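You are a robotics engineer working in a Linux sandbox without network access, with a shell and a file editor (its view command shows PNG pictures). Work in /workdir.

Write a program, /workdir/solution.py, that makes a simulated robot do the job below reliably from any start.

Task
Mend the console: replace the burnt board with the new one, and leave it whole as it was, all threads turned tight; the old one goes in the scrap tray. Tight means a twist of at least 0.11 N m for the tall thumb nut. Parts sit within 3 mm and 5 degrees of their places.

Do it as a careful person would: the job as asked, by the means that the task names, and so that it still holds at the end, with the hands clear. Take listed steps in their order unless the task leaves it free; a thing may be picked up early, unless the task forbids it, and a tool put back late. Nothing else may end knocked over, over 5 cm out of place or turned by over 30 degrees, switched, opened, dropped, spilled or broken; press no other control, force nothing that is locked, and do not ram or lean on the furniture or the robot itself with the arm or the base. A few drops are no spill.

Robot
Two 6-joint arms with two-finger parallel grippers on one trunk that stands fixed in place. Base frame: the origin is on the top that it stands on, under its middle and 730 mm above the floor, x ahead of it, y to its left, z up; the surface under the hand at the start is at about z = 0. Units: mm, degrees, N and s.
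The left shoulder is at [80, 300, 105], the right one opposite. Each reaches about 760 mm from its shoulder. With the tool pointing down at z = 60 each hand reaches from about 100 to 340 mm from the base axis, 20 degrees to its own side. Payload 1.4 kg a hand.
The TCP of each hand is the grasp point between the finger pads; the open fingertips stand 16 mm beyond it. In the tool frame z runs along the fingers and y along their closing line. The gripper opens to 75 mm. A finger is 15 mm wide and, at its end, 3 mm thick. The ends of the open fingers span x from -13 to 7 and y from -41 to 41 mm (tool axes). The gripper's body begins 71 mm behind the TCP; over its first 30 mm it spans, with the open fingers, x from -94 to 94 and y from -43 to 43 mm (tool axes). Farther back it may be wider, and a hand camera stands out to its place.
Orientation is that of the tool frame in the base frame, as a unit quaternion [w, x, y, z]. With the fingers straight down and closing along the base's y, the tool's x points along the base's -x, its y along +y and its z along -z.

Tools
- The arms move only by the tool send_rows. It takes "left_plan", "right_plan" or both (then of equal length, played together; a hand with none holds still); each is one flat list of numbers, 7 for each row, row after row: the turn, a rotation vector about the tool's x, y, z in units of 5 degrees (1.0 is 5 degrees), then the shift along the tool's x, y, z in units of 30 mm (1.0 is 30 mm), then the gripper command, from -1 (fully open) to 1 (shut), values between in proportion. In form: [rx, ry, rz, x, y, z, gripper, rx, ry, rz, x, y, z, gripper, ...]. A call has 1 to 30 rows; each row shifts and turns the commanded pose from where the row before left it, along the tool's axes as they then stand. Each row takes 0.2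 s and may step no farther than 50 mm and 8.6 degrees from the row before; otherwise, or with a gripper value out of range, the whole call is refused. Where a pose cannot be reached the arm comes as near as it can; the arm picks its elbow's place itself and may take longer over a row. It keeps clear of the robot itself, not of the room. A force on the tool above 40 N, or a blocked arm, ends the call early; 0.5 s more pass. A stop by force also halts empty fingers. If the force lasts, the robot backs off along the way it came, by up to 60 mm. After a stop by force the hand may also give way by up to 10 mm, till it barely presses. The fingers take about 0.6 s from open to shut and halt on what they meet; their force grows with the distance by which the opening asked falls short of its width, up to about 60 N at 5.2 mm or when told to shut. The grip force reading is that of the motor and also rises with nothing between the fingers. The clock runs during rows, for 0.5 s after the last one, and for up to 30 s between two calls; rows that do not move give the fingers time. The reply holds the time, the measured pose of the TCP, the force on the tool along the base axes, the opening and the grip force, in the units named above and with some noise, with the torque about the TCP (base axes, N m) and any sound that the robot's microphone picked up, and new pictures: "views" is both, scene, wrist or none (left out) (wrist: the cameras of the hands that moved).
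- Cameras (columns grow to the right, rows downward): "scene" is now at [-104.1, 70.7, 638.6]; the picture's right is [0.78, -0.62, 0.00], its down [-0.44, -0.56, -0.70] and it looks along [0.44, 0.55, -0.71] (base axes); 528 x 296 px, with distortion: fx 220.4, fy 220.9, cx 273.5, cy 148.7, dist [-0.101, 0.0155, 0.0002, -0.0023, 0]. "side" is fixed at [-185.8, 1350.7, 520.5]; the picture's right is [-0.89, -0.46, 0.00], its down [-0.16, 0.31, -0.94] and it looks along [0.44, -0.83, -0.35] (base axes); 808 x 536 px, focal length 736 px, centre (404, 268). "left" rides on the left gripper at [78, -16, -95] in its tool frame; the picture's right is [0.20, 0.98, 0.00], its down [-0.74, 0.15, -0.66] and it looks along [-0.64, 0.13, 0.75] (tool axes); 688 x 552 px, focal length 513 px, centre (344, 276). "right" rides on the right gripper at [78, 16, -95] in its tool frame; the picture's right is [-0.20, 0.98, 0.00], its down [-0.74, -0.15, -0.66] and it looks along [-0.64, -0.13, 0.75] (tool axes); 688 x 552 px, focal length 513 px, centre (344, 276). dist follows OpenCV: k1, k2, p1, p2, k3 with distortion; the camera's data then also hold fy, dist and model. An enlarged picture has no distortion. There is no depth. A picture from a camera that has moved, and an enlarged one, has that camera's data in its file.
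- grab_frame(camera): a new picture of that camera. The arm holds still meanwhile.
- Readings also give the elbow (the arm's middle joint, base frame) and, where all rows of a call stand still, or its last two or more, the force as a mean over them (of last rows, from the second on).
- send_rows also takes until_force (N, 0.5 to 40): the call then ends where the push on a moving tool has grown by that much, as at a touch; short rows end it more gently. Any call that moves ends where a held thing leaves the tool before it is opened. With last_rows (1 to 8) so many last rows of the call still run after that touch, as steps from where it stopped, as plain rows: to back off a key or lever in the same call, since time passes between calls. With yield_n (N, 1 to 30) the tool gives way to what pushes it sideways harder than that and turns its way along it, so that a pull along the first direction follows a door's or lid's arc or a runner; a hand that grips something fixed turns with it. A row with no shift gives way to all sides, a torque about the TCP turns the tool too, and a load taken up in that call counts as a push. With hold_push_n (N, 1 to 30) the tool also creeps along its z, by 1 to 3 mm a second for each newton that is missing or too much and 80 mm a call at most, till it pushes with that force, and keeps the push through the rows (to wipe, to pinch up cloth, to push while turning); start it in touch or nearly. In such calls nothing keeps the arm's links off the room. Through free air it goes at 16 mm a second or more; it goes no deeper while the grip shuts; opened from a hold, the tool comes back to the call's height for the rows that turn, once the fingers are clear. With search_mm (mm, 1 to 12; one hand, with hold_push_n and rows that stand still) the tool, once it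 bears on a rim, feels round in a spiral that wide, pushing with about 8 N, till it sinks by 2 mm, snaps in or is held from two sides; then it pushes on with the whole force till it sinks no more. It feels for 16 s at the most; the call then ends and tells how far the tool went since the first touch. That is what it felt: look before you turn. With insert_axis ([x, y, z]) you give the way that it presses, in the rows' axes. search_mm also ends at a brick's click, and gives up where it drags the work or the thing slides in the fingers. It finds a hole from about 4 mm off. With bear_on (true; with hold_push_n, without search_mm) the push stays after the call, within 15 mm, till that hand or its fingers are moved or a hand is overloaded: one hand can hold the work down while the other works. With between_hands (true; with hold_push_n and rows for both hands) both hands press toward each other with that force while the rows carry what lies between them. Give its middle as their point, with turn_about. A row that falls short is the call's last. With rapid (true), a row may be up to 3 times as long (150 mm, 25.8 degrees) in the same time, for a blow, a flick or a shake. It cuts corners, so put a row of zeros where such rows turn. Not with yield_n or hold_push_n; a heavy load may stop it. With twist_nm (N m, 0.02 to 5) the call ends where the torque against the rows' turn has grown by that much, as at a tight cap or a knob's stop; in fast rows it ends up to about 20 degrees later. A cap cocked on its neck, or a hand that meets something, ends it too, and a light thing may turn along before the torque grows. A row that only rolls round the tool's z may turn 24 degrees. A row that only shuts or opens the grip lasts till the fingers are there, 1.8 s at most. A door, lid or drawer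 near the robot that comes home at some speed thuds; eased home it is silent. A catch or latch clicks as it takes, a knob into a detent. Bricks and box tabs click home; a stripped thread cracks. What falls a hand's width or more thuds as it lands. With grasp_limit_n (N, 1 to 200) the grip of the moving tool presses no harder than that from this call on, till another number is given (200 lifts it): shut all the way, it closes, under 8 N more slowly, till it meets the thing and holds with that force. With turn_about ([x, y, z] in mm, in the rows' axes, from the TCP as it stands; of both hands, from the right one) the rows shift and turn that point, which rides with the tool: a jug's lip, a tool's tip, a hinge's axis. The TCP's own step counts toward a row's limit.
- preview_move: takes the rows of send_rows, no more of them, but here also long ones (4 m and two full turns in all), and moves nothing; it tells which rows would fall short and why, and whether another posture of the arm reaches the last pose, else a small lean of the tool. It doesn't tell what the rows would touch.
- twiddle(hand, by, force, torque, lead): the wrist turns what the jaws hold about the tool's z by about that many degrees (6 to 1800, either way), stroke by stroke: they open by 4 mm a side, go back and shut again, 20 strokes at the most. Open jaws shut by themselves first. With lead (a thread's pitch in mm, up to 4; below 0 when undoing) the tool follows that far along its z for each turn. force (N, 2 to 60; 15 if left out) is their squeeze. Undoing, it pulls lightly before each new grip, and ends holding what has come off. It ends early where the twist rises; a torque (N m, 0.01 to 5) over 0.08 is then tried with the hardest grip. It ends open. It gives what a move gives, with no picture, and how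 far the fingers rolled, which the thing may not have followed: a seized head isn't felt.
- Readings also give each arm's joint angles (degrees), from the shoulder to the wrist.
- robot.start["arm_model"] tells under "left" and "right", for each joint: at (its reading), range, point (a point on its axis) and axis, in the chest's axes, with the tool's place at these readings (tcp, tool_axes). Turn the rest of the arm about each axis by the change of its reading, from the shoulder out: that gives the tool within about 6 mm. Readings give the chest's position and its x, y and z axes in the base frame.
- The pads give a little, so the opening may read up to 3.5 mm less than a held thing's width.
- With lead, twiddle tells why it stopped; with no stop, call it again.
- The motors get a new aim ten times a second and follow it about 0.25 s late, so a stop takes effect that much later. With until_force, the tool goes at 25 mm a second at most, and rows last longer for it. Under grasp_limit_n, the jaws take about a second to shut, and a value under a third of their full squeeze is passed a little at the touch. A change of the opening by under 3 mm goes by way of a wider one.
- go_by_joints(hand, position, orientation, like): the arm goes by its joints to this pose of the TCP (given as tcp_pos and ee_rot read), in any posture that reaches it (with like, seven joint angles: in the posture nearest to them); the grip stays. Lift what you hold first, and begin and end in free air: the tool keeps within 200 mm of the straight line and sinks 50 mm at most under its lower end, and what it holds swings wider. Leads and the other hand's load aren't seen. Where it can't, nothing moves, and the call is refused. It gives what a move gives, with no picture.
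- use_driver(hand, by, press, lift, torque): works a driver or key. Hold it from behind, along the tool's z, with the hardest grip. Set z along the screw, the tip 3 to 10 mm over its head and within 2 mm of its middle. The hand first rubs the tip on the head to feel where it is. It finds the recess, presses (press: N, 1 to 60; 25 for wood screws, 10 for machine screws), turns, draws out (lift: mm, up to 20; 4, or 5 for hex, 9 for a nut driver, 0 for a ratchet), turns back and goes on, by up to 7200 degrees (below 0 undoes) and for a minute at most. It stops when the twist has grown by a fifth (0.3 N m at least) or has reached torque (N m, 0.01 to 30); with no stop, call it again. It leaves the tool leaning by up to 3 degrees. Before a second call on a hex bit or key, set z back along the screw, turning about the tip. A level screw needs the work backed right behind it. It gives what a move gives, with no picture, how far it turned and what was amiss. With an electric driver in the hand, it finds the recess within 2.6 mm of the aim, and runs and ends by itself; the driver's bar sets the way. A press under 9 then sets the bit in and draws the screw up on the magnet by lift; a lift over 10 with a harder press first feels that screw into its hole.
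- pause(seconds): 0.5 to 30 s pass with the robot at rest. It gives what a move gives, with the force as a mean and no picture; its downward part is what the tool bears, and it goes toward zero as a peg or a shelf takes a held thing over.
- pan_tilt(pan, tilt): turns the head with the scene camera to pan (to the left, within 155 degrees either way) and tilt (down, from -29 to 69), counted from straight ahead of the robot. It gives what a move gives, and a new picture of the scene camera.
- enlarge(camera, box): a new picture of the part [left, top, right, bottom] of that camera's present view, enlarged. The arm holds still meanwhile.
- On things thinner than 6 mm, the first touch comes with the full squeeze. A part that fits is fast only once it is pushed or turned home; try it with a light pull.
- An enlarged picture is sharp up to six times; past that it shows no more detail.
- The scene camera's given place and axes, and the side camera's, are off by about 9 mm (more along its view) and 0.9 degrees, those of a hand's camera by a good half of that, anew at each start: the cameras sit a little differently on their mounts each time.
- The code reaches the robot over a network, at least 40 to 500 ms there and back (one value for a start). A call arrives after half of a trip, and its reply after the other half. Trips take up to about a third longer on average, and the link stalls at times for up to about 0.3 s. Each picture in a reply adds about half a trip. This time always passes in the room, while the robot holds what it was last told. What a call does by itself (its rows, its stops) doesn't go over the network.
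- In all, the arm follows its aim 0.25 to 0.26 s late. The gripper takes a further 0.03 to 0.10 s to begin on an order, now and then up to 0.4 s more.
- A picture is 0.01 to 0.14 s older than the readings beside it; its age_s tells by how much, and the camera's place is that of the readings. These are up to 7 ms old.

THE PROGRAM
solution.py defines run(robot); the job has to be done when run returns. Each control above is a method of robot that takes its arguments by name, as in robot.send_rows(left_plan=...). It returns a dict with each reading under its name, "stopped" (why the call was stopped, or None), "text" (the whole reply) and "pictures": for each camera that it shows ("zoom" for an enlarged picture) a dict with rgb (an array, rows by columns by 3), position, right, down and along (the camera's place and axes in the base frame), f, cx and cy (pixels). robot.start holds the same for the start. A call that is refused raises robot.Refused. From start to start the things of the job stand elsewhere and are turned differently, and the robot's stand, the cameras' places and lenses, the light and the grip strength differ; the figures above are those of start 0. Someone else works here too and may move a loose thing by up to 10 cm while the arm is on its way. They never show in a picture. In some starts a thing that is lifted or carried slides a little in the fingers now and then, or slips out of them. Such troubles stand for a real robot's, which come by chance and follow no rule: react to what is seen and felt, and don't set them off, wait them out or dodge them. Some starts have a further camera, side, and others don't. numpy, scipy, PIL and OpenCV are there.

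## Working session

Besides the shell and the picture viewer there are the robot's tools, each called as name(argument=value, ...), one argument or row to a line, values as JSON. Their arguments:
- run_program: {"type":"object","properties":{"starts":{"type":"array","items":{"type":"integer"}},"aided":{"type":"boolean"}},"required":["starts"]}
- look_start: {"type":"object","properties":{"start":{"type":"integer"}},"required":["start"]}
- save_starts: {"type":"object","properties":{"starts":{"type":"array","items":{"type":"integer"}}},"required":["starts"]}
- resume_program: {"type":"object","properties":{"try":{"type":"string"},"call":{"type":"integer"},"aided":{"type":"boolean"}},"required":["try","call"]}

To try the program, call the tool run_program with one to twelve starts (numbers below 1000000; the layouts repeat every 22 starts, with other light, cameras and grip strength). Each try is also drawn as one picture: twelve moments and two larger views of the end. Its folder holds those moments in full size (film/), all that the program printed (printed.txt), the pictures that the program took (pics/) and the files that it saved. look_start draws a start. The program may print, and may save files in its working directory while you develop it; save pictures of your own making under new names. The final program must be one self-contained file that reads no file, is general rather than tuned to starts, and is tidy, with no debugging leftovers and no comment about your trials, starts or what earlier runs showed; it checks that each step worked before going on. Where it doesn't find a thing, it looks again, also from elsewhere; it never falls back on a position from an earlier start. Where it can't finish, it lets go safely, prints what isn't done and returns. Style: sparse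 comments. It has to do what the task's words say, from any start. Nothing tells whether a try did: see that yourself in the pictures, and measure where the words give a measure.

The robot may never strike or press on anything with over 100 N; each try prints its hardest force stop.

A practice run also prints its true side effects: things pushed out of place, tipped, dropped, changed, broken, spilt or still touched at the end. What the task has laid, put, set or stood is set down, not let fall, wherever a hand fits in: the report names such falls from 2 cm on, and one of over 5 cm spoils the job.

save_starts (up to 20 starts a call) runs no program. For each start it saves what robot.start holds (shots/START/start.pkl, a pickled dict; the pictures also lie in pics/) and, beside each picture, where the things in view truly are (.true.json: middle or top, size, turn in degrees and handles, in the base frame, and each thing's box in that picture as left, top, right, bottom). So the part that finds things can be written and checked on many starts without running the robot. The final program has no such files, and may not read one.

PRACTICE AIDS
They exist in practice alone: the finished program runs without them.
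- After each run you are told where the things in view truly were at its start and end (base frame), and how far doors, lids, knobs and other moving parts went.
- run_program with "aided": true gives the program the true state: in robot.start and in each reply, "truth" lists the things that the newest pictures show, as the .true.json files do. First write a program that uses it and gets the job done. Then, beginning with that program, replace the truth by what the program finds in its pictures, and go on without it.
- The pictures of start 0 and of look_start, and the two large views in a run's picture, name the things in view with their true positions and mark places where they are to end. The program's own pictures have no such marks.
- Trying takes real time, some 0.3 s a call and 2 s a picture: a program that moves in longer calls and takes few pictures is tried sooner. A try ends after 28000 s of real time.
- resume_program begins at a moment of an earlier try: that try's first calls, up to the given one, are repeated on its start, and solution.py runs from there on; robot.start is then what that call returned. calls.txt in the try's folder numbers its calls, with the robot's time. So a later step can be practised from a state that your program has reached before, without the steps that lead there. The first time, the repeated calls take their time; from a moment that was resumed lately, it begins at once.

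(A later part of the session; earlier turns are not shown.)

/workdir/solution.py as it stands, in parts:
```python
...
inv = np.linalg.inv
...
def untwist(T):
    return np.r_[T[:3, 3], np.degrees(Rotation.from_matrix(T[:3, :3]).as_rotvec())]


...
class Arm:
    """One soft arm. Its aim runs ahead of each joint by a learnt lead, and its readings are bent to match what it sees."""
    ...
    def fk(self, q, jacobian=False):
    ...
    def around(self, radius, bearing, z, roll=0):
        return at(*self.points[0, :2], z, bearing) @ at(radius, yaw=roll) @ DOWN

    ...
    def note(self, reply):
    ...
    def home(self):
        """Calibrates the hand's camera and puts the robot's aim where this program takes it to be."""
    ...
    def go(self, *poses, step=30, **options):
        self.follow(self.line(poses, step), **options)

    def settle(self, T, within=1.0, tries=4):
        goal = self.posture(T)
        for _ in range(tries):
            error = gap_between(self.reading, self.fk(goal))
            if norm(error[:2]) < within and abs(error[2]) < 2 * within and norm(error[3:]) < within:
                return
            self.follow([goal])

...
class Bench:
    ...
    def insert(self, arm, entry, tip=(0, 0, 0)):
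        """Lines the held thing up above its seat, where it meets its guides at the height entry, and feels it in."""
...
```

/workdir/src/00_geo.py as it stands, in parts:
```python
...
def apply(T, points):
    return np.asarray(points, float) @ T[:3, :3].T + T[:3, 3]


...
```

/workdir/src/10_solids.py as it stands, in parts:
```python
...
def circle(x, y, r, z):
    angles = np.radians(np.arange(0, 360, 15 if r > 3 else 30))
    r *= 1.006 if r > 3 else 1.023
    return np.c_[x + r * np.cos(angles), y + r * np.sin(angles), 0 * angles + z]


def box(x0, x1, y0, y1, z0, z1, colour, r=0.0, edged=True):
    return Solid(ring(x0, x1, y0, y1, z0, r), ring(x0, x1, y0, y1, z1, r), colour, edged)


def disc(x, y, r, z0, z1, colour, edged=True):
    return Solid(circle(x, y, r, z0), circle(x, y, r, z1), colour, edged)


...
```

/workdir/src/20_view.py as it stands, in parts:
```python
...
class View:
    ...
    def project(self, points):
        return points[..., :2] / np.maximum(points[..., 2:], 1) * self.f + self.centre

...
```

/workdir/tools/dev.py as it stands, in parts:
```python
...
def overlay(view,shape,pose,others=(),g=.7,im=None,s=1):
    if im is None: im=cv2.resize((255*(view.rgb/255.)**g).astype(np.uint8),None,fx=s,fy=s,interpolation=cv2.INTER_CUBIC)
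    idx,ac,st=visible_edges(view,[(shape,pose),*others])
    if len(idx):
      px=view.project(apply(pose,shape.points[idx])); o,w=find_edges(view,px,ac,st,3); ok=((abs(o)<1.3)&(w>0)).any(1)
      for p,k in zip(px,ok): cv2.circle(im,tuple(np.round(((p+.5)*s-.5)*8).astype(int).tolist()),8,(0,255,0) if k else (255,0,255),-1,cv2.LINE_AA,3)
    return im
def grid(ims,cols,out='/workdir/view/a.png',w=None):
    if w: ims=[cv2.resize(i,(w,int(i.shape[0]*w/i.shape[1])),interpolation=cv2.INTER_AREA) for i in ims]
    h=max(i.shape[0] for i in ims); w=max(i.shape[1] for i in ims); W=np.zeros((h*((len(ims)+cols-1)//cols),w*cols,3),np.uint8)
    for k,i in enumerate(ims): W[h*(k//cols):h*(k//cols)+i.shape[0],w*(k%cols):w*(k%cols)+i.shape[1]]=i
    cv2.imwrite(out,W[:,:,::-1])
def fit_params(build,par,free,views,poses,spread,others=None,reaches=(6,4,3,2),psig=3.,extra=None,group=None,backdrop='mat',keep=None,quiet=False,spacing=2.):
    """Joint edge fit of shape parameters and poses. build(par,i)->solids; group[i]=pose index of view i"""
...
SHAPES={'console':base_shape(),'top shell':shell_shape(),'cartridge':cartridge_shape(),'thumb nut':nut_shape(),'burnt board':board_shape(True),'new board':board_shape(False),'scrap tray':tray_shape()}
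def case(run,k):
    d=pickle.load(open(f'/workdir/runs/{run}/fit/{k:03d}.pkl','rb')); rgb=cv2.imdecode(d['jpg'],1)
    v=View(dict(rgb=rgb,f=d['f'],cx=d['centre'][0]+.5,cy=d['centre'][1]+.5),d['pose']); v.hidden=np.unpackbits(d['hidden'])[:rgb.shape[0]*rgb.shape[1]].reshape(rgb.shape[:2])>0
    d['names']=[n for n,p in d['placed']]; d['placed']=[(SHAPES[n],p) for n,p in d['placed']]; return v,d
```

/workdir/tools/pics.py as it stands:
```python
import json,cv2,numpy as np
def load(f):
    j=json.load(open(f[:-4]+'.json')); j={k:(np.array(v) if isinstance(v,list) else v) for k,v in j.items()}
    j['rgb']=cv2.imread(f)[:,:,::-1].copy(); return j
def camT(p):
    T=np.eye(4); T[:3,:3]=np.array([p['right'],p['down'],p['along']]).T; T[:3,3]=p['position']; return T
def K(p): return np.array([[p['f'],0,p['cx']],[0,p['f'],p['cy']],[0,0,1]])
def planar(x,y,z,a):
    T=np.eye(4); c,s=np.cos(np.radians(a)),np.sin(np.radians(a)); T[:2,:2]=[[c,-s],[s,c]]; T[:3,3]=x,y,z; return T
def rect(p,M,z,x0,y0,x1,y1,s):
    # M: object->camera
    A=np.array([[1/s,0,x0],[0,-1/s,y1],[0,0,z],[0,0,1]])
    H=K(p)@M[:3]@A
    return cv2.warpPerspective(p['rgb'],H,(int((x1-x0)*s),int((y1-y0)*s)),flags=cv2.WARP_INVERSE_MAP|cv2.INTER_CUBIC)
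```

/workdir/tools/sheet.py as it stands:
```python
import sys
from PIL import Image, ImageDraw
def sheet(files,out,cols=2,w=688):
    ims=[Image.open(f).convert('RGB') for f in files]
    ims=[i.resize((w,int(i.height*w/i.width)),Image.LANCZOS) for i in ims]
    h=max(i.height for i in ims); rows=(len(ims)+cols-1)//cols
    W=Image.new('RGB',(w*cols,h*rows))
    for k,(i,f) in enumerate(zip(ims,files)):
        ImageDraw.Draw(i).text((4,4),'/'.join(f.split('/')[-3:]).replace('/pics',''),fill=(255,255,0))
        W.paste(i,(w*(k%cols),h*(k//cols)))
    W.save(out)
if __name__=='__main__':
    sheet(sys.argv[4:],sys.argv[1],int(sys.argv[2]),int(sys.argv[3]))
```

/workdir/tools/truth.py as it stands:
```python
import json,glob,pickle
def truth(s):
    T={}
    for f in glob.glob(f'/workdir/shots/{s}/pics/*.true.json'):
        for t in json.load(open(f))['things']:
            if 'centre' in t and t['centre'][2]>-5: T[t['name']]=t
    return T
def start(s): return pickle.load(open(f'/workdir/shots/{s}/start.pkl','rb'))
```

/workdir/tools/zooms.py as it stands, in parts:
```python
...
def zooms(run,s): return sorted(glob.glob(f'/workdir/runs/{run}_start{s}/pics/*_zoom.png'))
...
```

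```bash
cd /workdir; cat tools/dev.py | head -60; ls shots | tr '\n' ' '; python3 - <<'E'
import json,glob
f=sorted(glob.glob('shots/0/**/*.true.json',recursive=True)); print(f)
print(json.dumps(json.load(open(f[-1])))[:1800])
E
```

```text
import sys,os,pickle,glob,json
sys.path.insert(0,'/workdir/tools')
for f in sorted(glob.glob('/workdir/src/*.py')): exec(compile(open(f).read(),f,'exec'))
from pics import load,rect
np.set_printoptions(precision=2,suppress=True,linewidth=200)
def overlay(view,shape,pose,others=(),g=.7,im=None,s=1):
    if im is None: im=cv2.resize((255*(view.rgb/255.)**g).astype(np.uint8),None,fx=s,fy=s,interpolation=cv2.INTER_CUBIC)
    idx,ac,st=visible_edges(view,[(shape,pose),*others])
    if len(idx):
      px=view.project(apply(pose,shape.points[idx])); o,w=find_edges(view,px,ac,st,3); ok=((abs(o)<1.3)&(w>0)).any(1)
      for p,k in zip(px,ok): cv2.circle(im,tuple(np.round(((p+.5)*s-.5)*8).astype(int).tolist()),8,(0,255,0) if k else (255,0,255),-1,cv2.LINE_AA,3)
    return im
def grid(ims,cols,out='/workdir/view/a.png',w=None):
    if w: ims=[cv2.resize(i,(w,int(i.shape[0]*w/i.shape[1])),interpolation=cv2.INTER_AREA) for i in ims]
    h=max(i.shape[0] for i in ims); w=max(i.shape[1] for i in ims); W=np.zeros((h*((len(ims)+cols-1)//cols),w*cols,3),np.uint8)
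    for k,i in enumerate(ims): W[h*(k//cols):h*(k//cols)+i.shape[0],w*(k%cols):w*(k%cols)+i.shape[1]]=i
    cv2.imwrite(out,W[:,:,::-1])
def fit_params(build,par,free,views,poses,spread,others=None,reaches=(6,4,3,2),psig=3.,extra=None,group=None,backdrop='mat',keep=None,quiet=False,spacing=2.):
    """Joint edge fit of shape parameters and poses. build(par,i)->solids; group[i]=pose index of view i"""
    par=dict(par); p0=dict(par); poses=list(poses); P0=list(poses); n=len(poses); m=len(free)
    if group is None: group=list(range(n))
    if extra is None: extra=[0]*len(views)
    for reach in reaches:
        H=np.zeros((m+6*n,m+6*n)); g=np.zeros(m+6*n); tot=[]; cache={}
        for i,v in enumerate(views):
            if extra[i] not in cache:
                S=Shape(build(par,extra[i]),spacing); dS=[]
                for k in free:
                    so=build(dict(par,**{k:par[k]+.01}),extra[i]); D=[]
                    for a,b in zip(S.solids,so):
                        for (a0,a1),(b0,b1) in zip(a.edges,b.edges):
                            L=norm(a1-a0)
                            if L>.05:
                                q=max(1,round(L/spacing)); t=(np.arange(q)[:,None]+.5)/q; D.append(((b0-a0)*(1-t)+(b1-a1)*t)/.01)
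                    dS.append(np.concatenate(D))
                cache[extra[i]]=S,(np.stack(dS,2) if m else np.zeros((len(S.points),3,0)))
            S,dS=cache[extra[i]]; gi=group[i]; P=poses[gi]
            idx,ac,st=visible_edges(v,[(S,P),*(others(i,P) if others else ())])
            if keep is not None: k=keep(S.points[idx]); idx,ac,st=idx[k],ac[k],st[k]
            if len(idx)<5: tot.append(0); continue
            pts=S.points[idx]; o,w=find_edges(v,v.project(apply(P,pts)),ac,st,reach)
            W=w/(1+(o/(.5*reach))**2)**2; pk=np.arange(len(idx)),W.argmax(1); o=o[pk]; W=W[pk]; tot.append(((abs(o)<1)&(W>0)).mean())
            J=np.einsum('nk,nkj->nj',ac,pixel_jacobian(v,P,pts)); Jp=np.einsum('nj,njk->nk',J[:,:3],dS[idx])
            A=np.c_[Jp,J]; ii=np.r_[:m,m+6*gi:m+6*gi+6]
            H[np.ix_(ii,ii)]+=A.T*W@A; g[ii]+=A.T*W@o
        for gi in range(n):
            ii=np.arange(m+6*gi,m+6*gi+6); k=1/np.square(spread,dtype=float); H[ii,ii]+=k; g[ii]-=k*untwist(inv(P0[gi])@poses[gi])
        H[range(m),range(m)]+=1/psig**2; g[:m]-=np.array([par[k]-p0[k] for k in free])/psig**2
        x=np.linalg.solve(H,g)
        for j,k in enumerate(free): par[k]+=x[j]
        poses=[P@twist(x[m+6*i:m+6*i+6]) for i,P in enumerate(poses)]
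    sd=np.sqrt(np.diag(inv(H)))
    if not quiet: print(', '.join(f'{k}={par[k]:.2f}({sd[j]:.2f})' for j,k in enumerate(free))); print('share',np.array(tot))
    return par,poses
def logs(run):
    """picture file -> log entry (matched by content)"""
    L=pickle.load(open(f'/workdir/runs/{run}/log.pkl','rb')); out={}
    for f in sorted(glob.glob(f'/workdir/runs/{run}/pics/*_left.png')+glob.glob(f'/workdir/runs/{run}/pics/*_right.png')):
        p=load(f); c=f.split('_')[-1][:-4]
        for l in L:
0 1 10 11 12 13 14 15 16 17 18 19 2 20 21 3 4 5 6 7 8 9 ['shots/0/pics/000_left.true.json', 'shots/0/pics/000_right.true.json', 'shots/0/pics/000_scene.true.json', 'shots/0/pics/000_side.true.json']
{"time_s": 0.0, "things": [{"name": "console base", "centre": [401.0, 313.0, 21.0], "size": [190.0, 136.0, 29.0], "yaw": -91.0, "tilt": 0, "foot_top_z": [6.0, 35.0], "box": [315, 286, 433, 333]}, {"name": "new board", "centre": [389.0, 117.0, 14.0], "size": [60.0, 40.0, 16.0], "yaw": -124.0, "tilt": 0, "foot_top_z": [6.0, 22.0], "box": [418, 265, 448, 278]}, {"name": "top shell", "centre": [401.0, 313.0, 47.0], "size": [190.0, 136.0, 34.0], "yaw": -91.0, "tilt": 0, "foot_top_z": [30.0, 64.0], "box": [315, 263, 433, 322]}, {"name": "game cartridge", "centre": [425.0, 312.0, 57.0], "size": [76.0, 14.0, 78.0], "yaw": -91.0, "tilt": 0, "foot_top_z": [18.0, 96.0], "box": [349, 251, 378, 283]}, {"name": "scrap tray", "top": [267.0, 598.0, 10.0], "size": [122.0, 92.0], "yaw": -91.0}, {"name": "project mat", "centre": [342.0, 361.0, 6.0], "size": [720.0, 320.0, 12.0], "yaw": -91.0, "tilt": 0, "foot_top_z": [0.0, 12.0], "box": [164, 249, 535, 468]}, {"name": "orange t-shirt", "centre": [436.0, -117.0, 32.0], "corners": [[480.0, -18.0, 2.0], [336.0, -188.0, 4.0], [385.0, -218.0, 4.0], [553.0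, -70.0, 8.0]], "top_z": 111.0, "own_corners": [[440.0, -196.0, 1.0], [432.0, -124.0, 1.0], [534.0, -68.0, 1.0], [359.0, -172.0, 1.0]], "lies_open": 0.2, "neck": [458.0, -33.0, 5.0], "box": [401, 193, 509, 251]}, {"name": "console leaflet", "centre": [625.0, 384.0, 133.0], "size": [420.0, 193.0, 265.0], "yaw": -89.0, "tilt": 0, "foot_top_z": [0.0, 265.0], "box": [118, 134, 349, 360]}, {"name": "scrap tray", "centre": [267.0, 598.0, 17.0], "size": [130.0, 100.0, 22.0], "yaw": -91.0, "tilt": 0, "foot_top_z": [6.0, 28.0], "box": [302, 359, 411, 430]}, {"name": "project mat", "centre": [395.0, 280.0, -247.0], "size": [720.0, 320.0, 15.0], "yaw": -90.0, "tilt": 0, "foot_top_z": [-255.0, -240.0], "b
```

```bash
cd /workdir; export OMP_NUM_THREADS=1; cat > tools/plan.py <<'E'
import json,glob,cv2,numpy as np
def truth(k):
    out={}
    for f in sorted(glob.glob(f'/workdir/shots/{k}/pics/*.true.json')):
        for t in json.load(open(f))['things']:
            if 'centre' in t and t['centre'][2]>-20: out.setdefault(t['name'],t)
    return out
S=.28
def px(p): return (int((800-p[1])*S),int((640-p[0])*S))
def rect(im,c,size,yaw,col,th=1):
    a=np.radians(yaw); R=np.array([[np.cos(a),-np.sin(a)],[np.sin(a),np.cos(a)]])
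    P=[np.array(c[:2])+R@(np.array(s)*size[:2]/2) for s in((1,1),(1,-1),(-1,-1),(-1,1))]
    cv2.polylines(im,[np.array([px(p) for p in P])],True,col,th,cv2.LINE_AA)
def plan(k):
    im=np.full((200,330,3),255,np.uint8)
    for n,t in truth(k).items():
        col={'project mat':(60,90,200),'new board':(200,160,0),'scrap tray':(220,0,0)}.get(n,(0,0,0))
        if 'size' in t and len(t['size'])==3: rect(im,t['centre'],np.array(t['size']),t['yaw'],col)
        elif 'corners' in t:
            for p in t['corners']+t['own_corners']: cv2.circle(im,px(p),2,(255,120,0),-1)
            cv2.putText(im,str(int(t['top_z'])),px(t['centre']),0,.35,(255,120,0))
    for c,r in(((80,300),45),((80,-300),45),((0,0),50)): cv2.circle(im,px(c),int(r*S),(90,90,90),-1)
    cv2.circle(im,px((80,300)),int(400*S),(0,180,0),1); cv2.putText(im,str(k),(3,195),0,.5,(0,0,0)); cv2.rectangle(im,(0,0),(329,199),(0,0,0))
    return im
def sheet(ims,cols=5,out='/workdir/view/a.png'):
    ims=ims+[np.zeros_like(ims[0])]*(-len(ims)%cols)
    cv2.imwrite(out,np.vstack([np.hstack(ims[i:i+cols]) for i in range(0,len(ims),cols)])[:,:,::-1])
if __name__=='__main__':
    sheet([plan(k) for k in range(22)]); print({n for k in range(22) for n in truth(k)})
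E
python3 tools/plan.py
```

```text
{'new board', 'project mat', 'top shell', 'game cartridge', 'orange t-shirt', 'console base', 'scrap tray', 'console leaflet'}
```

View /workdir/view/a.png

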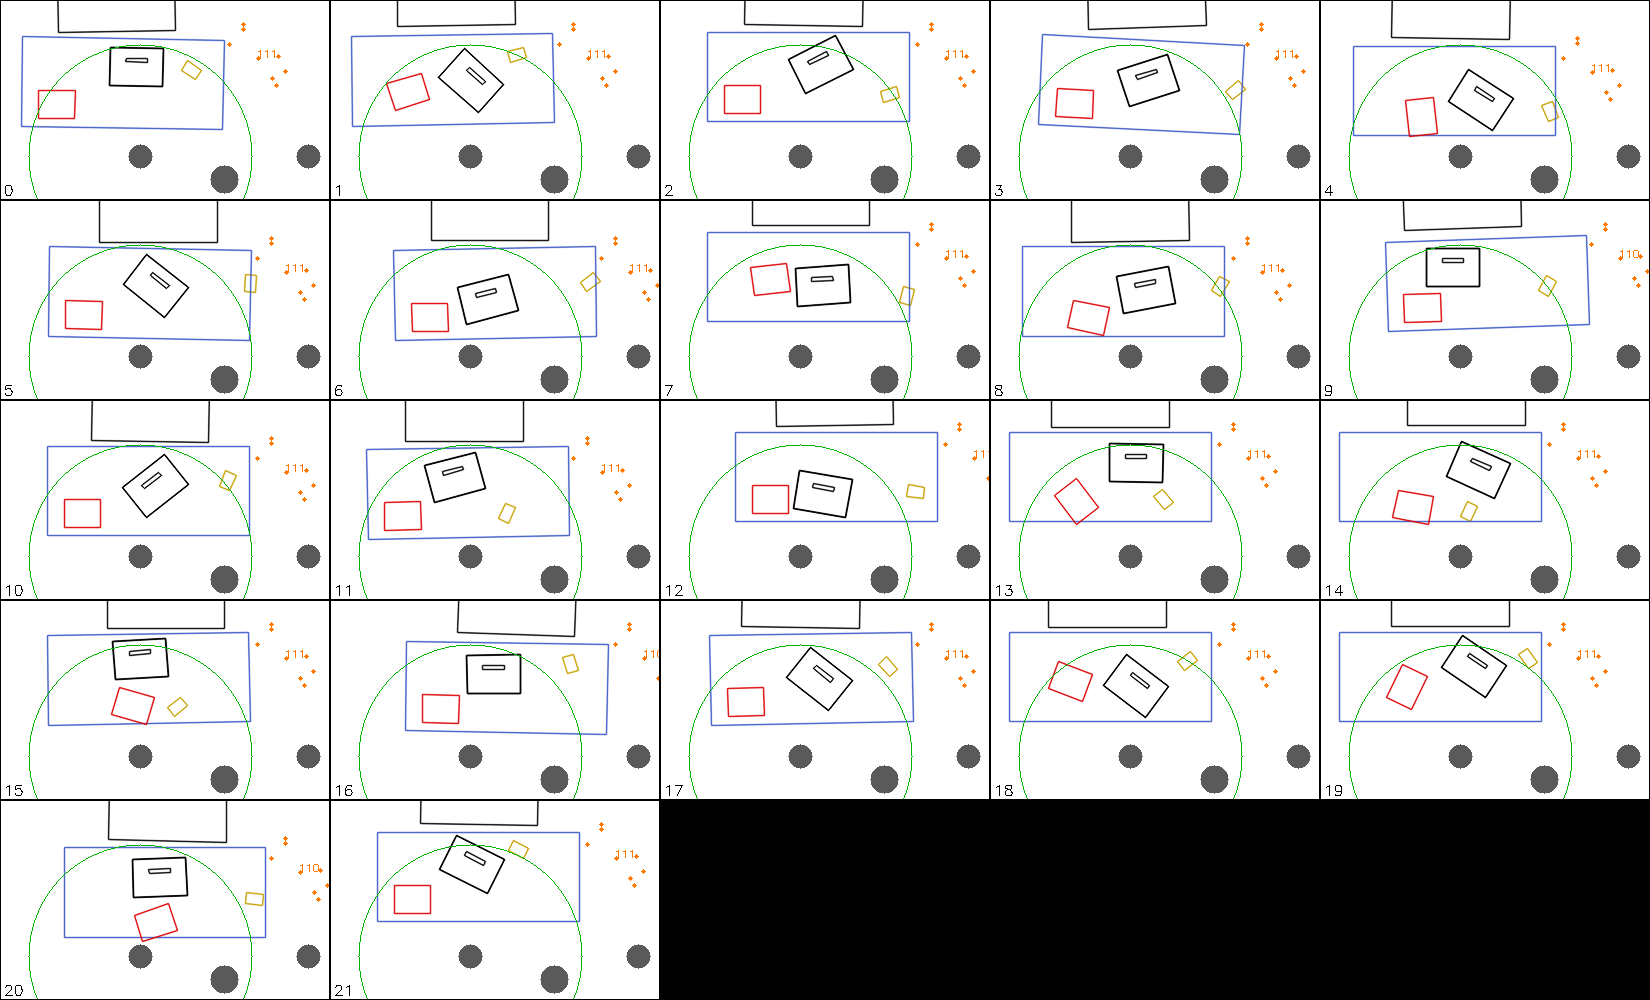

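```bash
cd /workdir; export OMP_NUM_THREADS=1; python3 - <<'E'
import sys; sys.path.insert(0,'tools')
from plan import truth
print([(k,truth(k)['new board']['tilt'],truth(k)['new board']['foot_top_z']) for k in range(22) if truth(k)['new board']['tilt'] or truth(k)['new board']['foot_top_z'][0]!=6])
E
grep -h "MISFIT new" runs/021*/log.txt runs/018*/log.txt
cat src/*.py > solution.py; cat >> solution.py <<'E'

def run(robot):
    np.set_printoptions(precision=1,suppress=True)
    a=Arm(robot,'left'); a.home()
    out=open('log.txt','w')
    def ok(T):
        s=untwist(inv(a.fk(a.aim))@T)
        r=robot.preview_move(left_plan=[*s[3:]/5,*s[:3]/30,-1])
        return r['text']
    print(ok(a.around(250,0,40)),file=out); print(ok(a.around(110,0,32)),file=out)
    for b in (-60,0,60):
        for r in (110,125,140,155,170):
            print(b,r,''.join('x' if 'body' in t else 's' if 'short by' in t else '.' for t in [ok(a.around(r,b,32,roll)) for roll in range(-105,106,15)]),file=out)
    T=a.around(300,0,100); a.go(T); a.settle(T)
    print('before',untwist(inv(T)@a.reading),file=out)
    for k in range(3):
        q=a.q+a.leads.mean(0); G=a.fk(q); x,y,z,w=Rotation.from_matrix(G[:3,:3]).as_quat().tolist()
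        r=robot.go_by_joints(hand='left',position=G[:3,3].tolist(),orientation=[w,x,y,z],like=np.insert(a.q,2,0).tolist()); a.note(r); a.aim=q
        print(r['t'],untwist(inv(T)@a.reading),r['text'][:200] if not k else '',file=out)
        T=a.around(300,0,100,100-200*(k%2)); a.go(T); a.settle(T); print('before',untwist(inv(T)@a.reading),file=out)
    print(robot.start['arm_model']['left']['range'],file=out)
E
```

```text
[]
 544.2 c295   MISFIT new board None
 391.4 c232   MISFIT new board None
 378.5 c230   MISFIT new board [-0.5 -0.5  2.2  0.3  0.5 -0.4]
 424.9 c245   MISFIT new board [ 1.1  0.   4.6 -0.  -1.   0.2]
```

run_program(
  starts=[0],
)

```text
start 0: the program ran to its end; ended at 84 s after 245 calls; force stops 0; side effects: none; picture: runs/022_start0/film.png
truly, at the start (base frame, mm): console base middle [401.0, 313.0, 21.0], turned -91.0 degrees; new board middle [389.0, 117.0, 14.0], turned -124.0 degrees; top shell middle [401.0, 313.0, 47.0], turned -91.0 degrees; game cartridge middle [425.0, 312.0, 57.0], turned -91.0 degrees; scrap tray top [267.0, 598.0, 10.0], turned -91.0 degrees; project mat middle [342.0, 361.0, 6.0], turned -91.0 degrees; orange t-shirt middle [436.0, -117.0, 32.0], its own corners (two of the hem, then the upper outer ends) [[440.0, -196.0, 1.0], [432.0, -124.0, 1.0], [534.0, -68.0, 1.0], [359.0, -172.0, 1.0]], the middle of its top edge [458.0, -33.0, 5.0], 20% lying open; console leaflet middle [625.0, 384.0, 133.0], turned -89.0 degrees; scrap tray middle [267.0, 598.0, 17.0], turned -91.0 degrees; project mat middle [395.0, 280.0, -247.0], turned -90.0 degrees
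truly, at the end (base frame, mm): console base middle [401.0, 313.0, 21.0], turned -91.0 degrees; new board middle [389.0, 117.0, 14.0], turned -124.0 degrees; top shell middle [401.0, 313.0, 47.0], turned -91.0 degrees; game cartridge middle [425.0, 312.0, 57.0], turned -91.0 degrees; scrap tray top [267.0, 598.0, 10.0], turned -91.0 degrees; project mat middle [342.0, 361.0, 6.0], turned -91.0 degrees; orange t-shirt middle [436.0, -117.0, 32.0], its own corners (two of the hem, then the upper outer ends) [[440.0, -196.0, 1.0], [432.0, -124.0, 1.0], [534.0, -68.0, 1.0], [359.0, -172.0, 1.0]], the middle of its top edge [458.0, -33.0, 5.0], 20% lying open; console leaflet middle [625.0, 384.0, 133.0], turned -89.0 degrees; scrap tray middle [267.0, 598.0, 17.0], turned -91.0 degrees; project mat middle [395.0, 280.0, -247.0], turned -90.0 degrees
```

```bash
cd /workdir; export OMP_NUM_THREADS=1; cut -c1-420 runs/022_start0/log.txt; f(){ n=$(grep -B2 "MISFIT new" runs/$1/log.txt | grep -o "fit#[0-9]*" | tail -1 | cut -c5-); printf "runs/$1/fit/%03d.jpg " $n; }; python3 tools/sheet.py view/a.jpg 3 600 $(f 021_start101) $(f 021_start102) $(f 021_start106); grep -h WATCH runs/021_start10[126]/log.txt | sed 's/  */ /g; s/\[ /[/g' | awk '{print}' | sed -n '1,8p' | cut -c1-150
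```

```text
every row is in reach
left hand would fall short: row 1 (row 1: the arm would meet the robot's body; short by 47.0 mm and 0.0 degrees; no clear posture reaches the last pose from here; it does with the tool turned by [0.0, 30.0, 0.0] degrees about the base axes)
-60 110 xxxxxxxxx..xxxx
-60 125 xxxxxxxxx...xxx
-60 140 xxxxxxxx.....xx
-60 155 x.....xx.......
-60 170 ...............
0 110 xxxxxxxxx..xxxx
0 125 xxx..xxxx...xxx
0 140 .....xxx.......
0 155 ......xx.......
0 170 ...............
60 110 xxxxxxxxxxxxxxx
60 125 xxx.xxxxxxxxxxx
60 140 xx...xxx..xxxxx
60 155 .....xxx......x
60 170 ...............
before [-0.5  0.8  1.5  0.  -0.2  0. ]
55.9 [-1.6  0.1  1.1  0.1 -0.5  0.2] t: 55.9
left_tcp_pos: [361.6, 300.1, 98.9]
left_ee_rot: [0.004, 0.002, 1.0, -0.001]
left_ft_force: [1.5, 0.0, 0.3]
left_moment: [0.02, 0.02, 0.0]
left_finger_gap: 75.0
left_gripper_force: 0.1
left_joi
before [-0.6  0.4  0.1  0.3  0.  -0.4]
61.9 [-0.2  0.4  0.5  0.3  0.  -0.4] 
before [-0.5 -0.   0.5 -0.1  0.1  0.1]
71.6 [-0.4 -0.2  1.   0.   0.   0.3] 
before [-0.4 -0.6 -0.4  0.   0.   0. ]
[[-148.0, 173.0], [-88.0, 118.0], [0.0, 0.0], [2.0, 175.0], [-88.0, 88.0], [2.0, 178.0], [-118.0, 118.0]]
 424.4 c223 WATCH off [1.7 -3.9 32.8 1.3 -0.3 0.3] tip [1.7 -3.8 32.9] inhand [2. 0.1 -0.8 -0.1 -1.8 179.7]
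 427.1 c225 WATCH off [-2. -0.5 18.3 -0. 0.1 -0. ] tip [-2. -0.5 18.3] inhand [2.1 0.1 -1.1 -0. -1.8 179.8]
 429.7 c227 WATCH off [0.5 -1.3 11.5 -0.9 -0.1 0.4] tip [0.5 -1.2 11.5] inhand [2.2 0.1 -1.3 0.1 -1.6 179.7]
 432.3 c229 WATCH off [1.8 -2.6 9.5 -0. -0.2 -0.6] tip [1.8 -2.8 9.5] inhand [2.2 0.1 -1.3 -0. -1.6 179.7]
 434.6 c231 WATCH off [1.6 -2.3 10.7 -0.3 -0. -0.3] tip [1.6 -2.4 10.7] inhand [2.2 0.1 -1.2 -0.1 -1.7 179.8]
 438.3 c233 WATCH off [1.7 -2.6 9.1 -0.2 -0.9 0.4] tip [1.7 -2.4 9.5] inhand [2.2 0.1 -1.3 0. -1.6 179.7]
 443.1 c235 WATCH off [1.6 -1.9 9.2 0.6 -0.9 -0.3] tip [1.6 -2.1 9.5] inhand [2.2 0. -1.4 0.3 -1.4 179.8]
 447.7 c237 WATCH off [1.4 -1.3 9.2 0.8 -0.8 -0.3] tip [1.4 -1.4 9.4] inhand [2.1 0. -1.3 0.4 -1.5 179.8]
```

View /workdir/view/a.jpg

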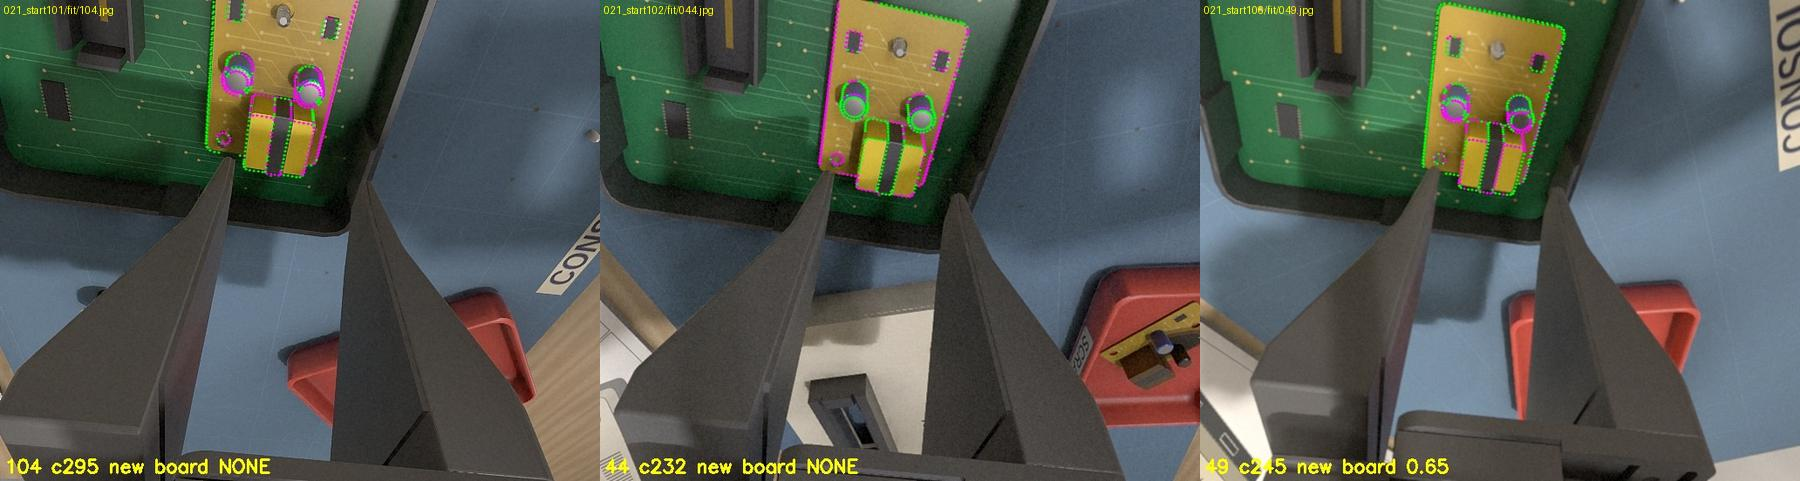

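```bash
cd /workdir; export OMP_NUM_THREADS=1; cat tools/zooms.py; cat > /tmp/z.py <<'E'
exec(open('/workdir/tools/zooms.py').read())
ims=[]
for run,k in (('021_start101',104),('021_start102',44),('021_start106',49),('021_start103',44)):
    v,d=case(run,k); P=d['placed'][0][1]; S=SHAPES['new board']
    c=v.project(apply(P,np.array([0,0,5.]))).astype(int); s=3
    x0,y0=max(c[0]-130,0),max(c[1]-130,0)
    a=cv2.resize(v.rgb,None,fx=s,fy=s,interpolation=cv2.INTER_CUBIC); b=overlay(v,S,P,s=s,g=1)
    ims+=[a[y0*s:(y0+270)*s,x0*s:(x0+260)*s],b[y0*s:(y0+270)*s,x0*s:(x0+260)*s]]
grid([ims[i] for i in (1,3,5,7)],2,'/workdir/view/a.jpg')
E
python3 /tmp/z.py
```

```text
exec(open('/workdir/tools/dev.py').read())
from truth import truth
def zooms(run,s): return sorted(glob.glob(f'/workdir/runs/{run}_start{s}/pics/*_zoom.png'))
def tp(s,name,z):
    t=truth(s%22)[name]; return at(*t['centre'][:2],z,t['yaw'])
```

View /workdir/view/a.jpg

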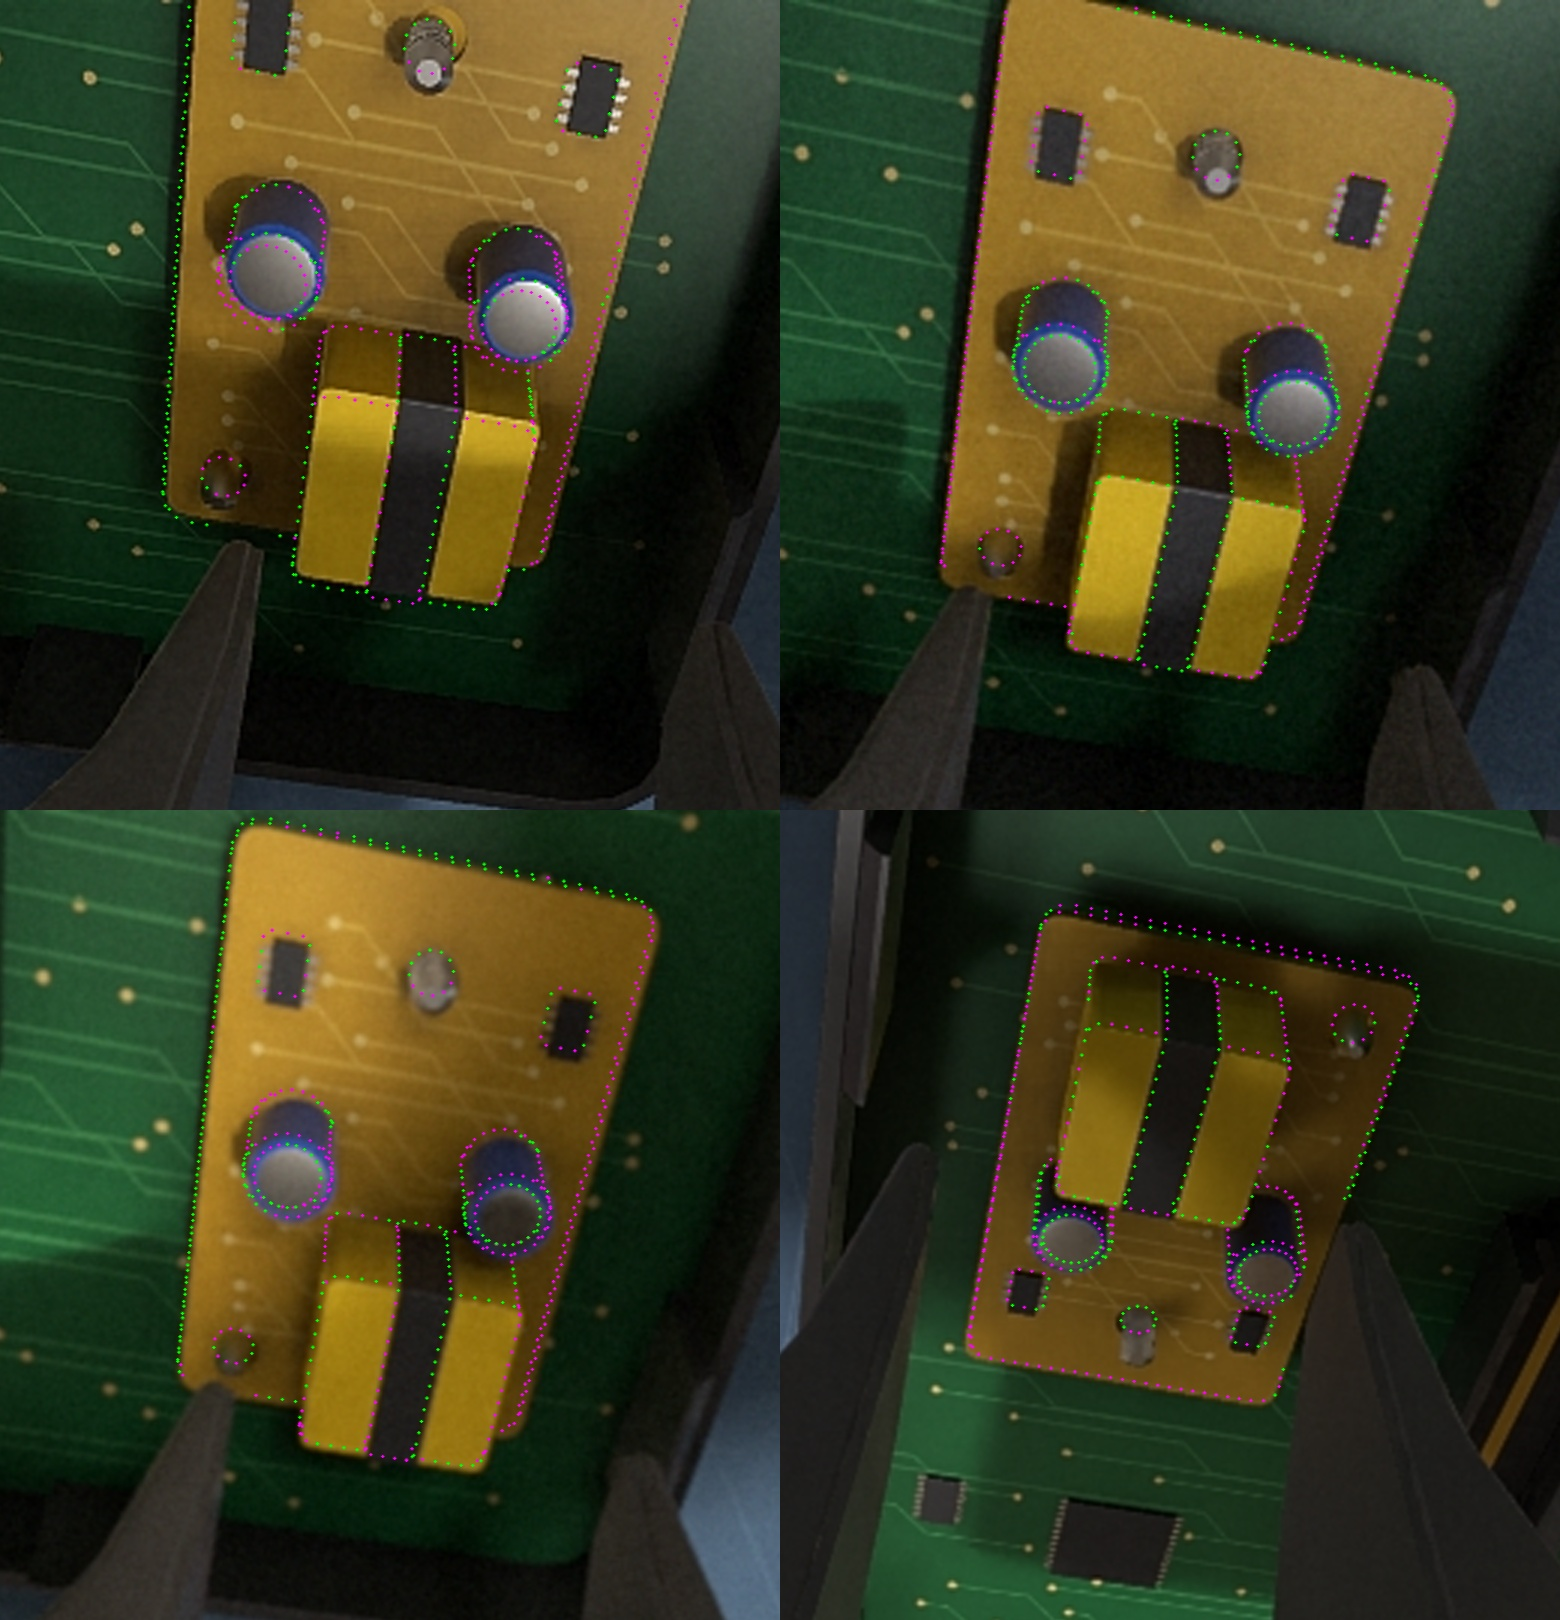

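```bash
cd /workdir; export OMP_NUM_THREADS=1; sed -n '60,200p' tools/dev.py | grep -A16 "def case"; cat > /tmp/g.py <<'E'
exec(open('/workdir/tools/zooms.py').read())
GAM=[0]
_fe=find_edges
def find_edges(view,pixels,across,step,reach):
    o,w=_fe(view,pixels,across,step,reach)
    if not GAM[0]: return o,w
    if getattr(view,'g',None)!=GAM[0]: view.g=GAM[0]; view.lin=cv2.GaussianBlur(np.float32(view.rgb/255.)**GAM[0],(0,0),.7)
    for it in range(2):
        o=np.clip(o,-reach-1,reach+1)
        s=np.arange(-3,3.1,1.0)
        line=(pixels[:,None,None]+(o[...,None]+s)[...,None]*across[:,None,None]).astype(np.float32).reshape(-1,len(s),2)
        p=cv2.remap(view.lin,line[...,0],line[...,1],cv2.INTER_LINEAR,borderMode=cv2.BORDER_REPLICATE)
        g=np.einsum('nsc,nc->ns',np.diff(p,axis=1),p[:,-2]-p[:,1]).clip(0)**2
        o=o+(g@(s[1:]-.5)/(g.sum(1)+1e-12)).reshape(o.shape)
    return o,w
def build(p,i):
    S=[box(-p['hx'],p['hx'],-p['hy'],p['hy'],1.58,1.6,'amber',2.2),box(-p['hx']+.05,p['hx']-.05,-p['hy']+.05,p['hy']-.05,0,1.58,'dark',2.2,edged=False),
       box(-16-p['tx'],-16+p['tx'],p['tyc']-p['ty'],p['tyc']+p['ty'],1.6,p['th'],'yellow',1.2),box(-16-p['tx']-.2,-16+p['tx']+.2,p['tyc']-p['sw'],p['tyc']+p['sw'],1.6,p['th']+.1,'dark')]
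    for s in(-1,1): S+=[disc(2,11*s,p['cr'],1.6,p['ch'],'blue'),disc(2,11*s,p['ct'],p['ch'],p['ch']+.02,'grey'),box(p['kx']-p['kl'],p['kx']+p['kl'],14*s-p['kw'],14*s+p['kw'],1.6,1.64,'dark')]
    return S
par=dict(hx=30,hy=20,tx=10,ty=10,tyc=-4.1,th=15.6,sw=2.6,cr=4.3,ch=12.3,ct=3.4,kx=18.2,kl=2.8,kw=2.2)
for run in('018_start0','021_start101','021_start102','021_start103','021_start106'):
    V=[];P=[]
    for f in sorted(glob.glob(f'/workdir/runs/{run}/fit/*.pkl')):
        d=pickle.load(open(f,'rb'))
        if d['placed'][0][0]=='new board' and d['found'] is not None and len(V)<7:
            v,d=case(run,int(f[-7:-4])); V.append(v);P.append(d['found'])
    for g in(0,.5,1,2.2):
        GAM[0]=g; print(run,g,len(V),end=' ')
        q,_=fit_params(build,par,list(par),V,P,[5,5,5,3,3,3],reaches=(4,3,2,2),quiet=True,spacing=1.5)
        print(' '.join(f'{k}={x:.2f}' for k,x in q.items()))
E
python3 /tmp/g.py
```

```text
def case(run,k):
    d=pickle.load(open(f'/workdir/runs/{run}/fit/{k:03d}.pkl','rb')); rgb=cv2.imdecode(d['jpg'],1)
    v=View(dict(rgb=rgb,f=d['f'],cx=d['centre'][0]+.5,cy=d['centre'][1]+.5),d['pose']); v.hidden=np.unpackbits(d['hidden'])[:rgb.shape[0]*rgb.shape[1]].reshape(rgb.shape[:2])>0
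    d['names']=[n for n,p in d['placed']]; d['placed']=[(SHAPES[n],p) for n,p in d['placed']]; return v,d
018_start0 0 7 hx=30.54 hy=20.26 tx=10.14 ty=9.63 tyc=-4.01 th=15.47 sw=2.57 cr=4.35 ch=12.08 ct=3.37 kx=17.80 kl=2.78 kw=2.63
018_start0 0.5 7 hx=30.28 hy=20.10 tx=10.16 ty=10.15 tyc=-3.98 th=15.19 sw=2.86 cr=4.34 ch=11.80 ct=3.46 kx=17.99 kl=3.11 kw=2.65
018_start0 1 7 hx=30.18 hy=20.10 tx=10.15 ty=10.14 tyc=-3.96 th=15.31 sw=2.90 cr=4.29 ch=11.87 ct=3.42 kx=17.94 kl=3.14 kw=1.83
018_start0 2.2 7 hx=30.05 hy=20.00 tx=10.11 ty=10.02 tyc=-3.92 th=15.38 sw=2.97 cr=4.21 ch=11.94 ct=3.36 kx=17.87 kl=3.19 kw=1.90
021_start101 0 7 hx=30.41 hy=20.08 tx=10.15 ty=9.81 tyc=-4.02 th=15.08 sw=2.68 cr=4.34 ch=11.57 ct=3.36 kx=17.94 kl=2.76 kw=2.64
021_start101 0.5 7 hx=30.24 hy=19.99 tx=10.14 ty=10.05 tyc=-3.98 th=15.15 sw=2.95 cr=4.33 ch=11.71 ct=3.44 kx=18.03 kl=3.17 kw=1.84
021_start101 1 7 hx=30.15 hy=19.99 tx=10.13 ty=10.09 tyc=-3.97 th=15.14 sw=2.95 cr=4.28 ch=11.71 ct=3.42 kx=18.00 kl=3.17 kw=1.84
021_start101 2.2 7 hx=30.05 hy=19.96 tx=10.08 ty=10.07 tyc=-3.95 th=15.19 sw=2.97 cr=4.21 ch=11.81 ct=3.38 kx=17.91 kl=3.18 kw=1.85
021_start102 0 7 hx=30.65 hy=20.29 tx=10.23 ty=9.86 tyc=-4.00 th=15.18 sw=2.61 cr=4.36 ch=11.69 ct=3.32 kx=17.95 kl=2.75 kw=2.66
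021_start102 0.5 7 hx=30.34 hy=20.06 tx=10.16 ty=10.15 tyc=-3.98 th=15.19 sw=2.90 cr=4.36 ch=11.77 ct=3.35 kx=17.97 kl=3.17 kw=1.80
021_start102 1 7 hx=30.19 hy=20.04 tx=10.13 ty=10.13 tyc=-3.96 th=15.21 sw=2.93 cr=4.30 ch=11.81 ct=3.33 kx=17.93 kl=3.18 kw=1.81
021_start102 2.2 7 hx=30.07 hy=19.97 tx=10.10 ty=10.10 tyc=-3.95 th=15.23 sw=2.98 cr=4.21 ch=11.91 ct=3.29 kx=17.87 kl=3.22 kw=1.87
021_start103 0 7 hx=30.27 hy=19.96 tx=9.95 ty=9.89 tyc=-3.98 th=15.74 sw=2.62 cr=4.37 ch=12.26 ct=3.21 kx=18.52 kl=2.62 kw=2.64
021_start103 0.5 7 hx=30.15 hy=20.04 tx=9.98 ty=10.06 tyc=-3.99 th=15.70 sw=2.90 cr=4.26 ch=12.36 ct=3.44 kx=18.42 kl=3.30 kw=1.77
021_start103 1 7 hx=30.08 hy=20.04 tx=10.00 ty=10.05 tyc=-4.01 th=15.58 sw=2.92 cr=4.20 ch=12.27 ct=3.41 kx=18.32 kl=3.31 kw=1.82
021_start103 2.2 7 hx=30.02 hy=20.01 tx=9.99 ty=10.01 tyc=-4.03 th=15.63 sw=2.97 cr=4.19 ch=12.28 ct=3.33 kx=18.32 kl=3.37 kw=2.01
021_start106 0 7 hx=30.28 hy=19.95 tx=10.16 ty=9.67 tyc=-4.04 th=15.48 sw=2.56 cr=4.43 ch=12.27 ct=3.29 kx=18.28 kl=2.51 kw=2.80
021_start106 0.5 7 hx=30.27 hy=20.11 tx=10.10 ty=10.14 tyc=-3.98 th=15.56 sw=2.81 cr=4.35 ch=12.33 ct=3.51 kx=18.06 kl=3.12 kw=1.79
021_start106 1 7 hx=30.18 hy=20.09 tx=10.09 ty=10.11 tyc=-3.96 th=15.47 sw=2.86 cr=4.29 ch=12.14 ct=3.41 kx=18.04 kl=3.18 kw=1.78
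021_start106 2.2 7 hx=30.01 hy=20.02 tx=10.04 ty=10.02 tyc=-3.94 th=15.47 sw=2.96 cr=4.23 ch=12.14 ct=3.27 kx=17.98 kl=3.26 kw=1.94
```

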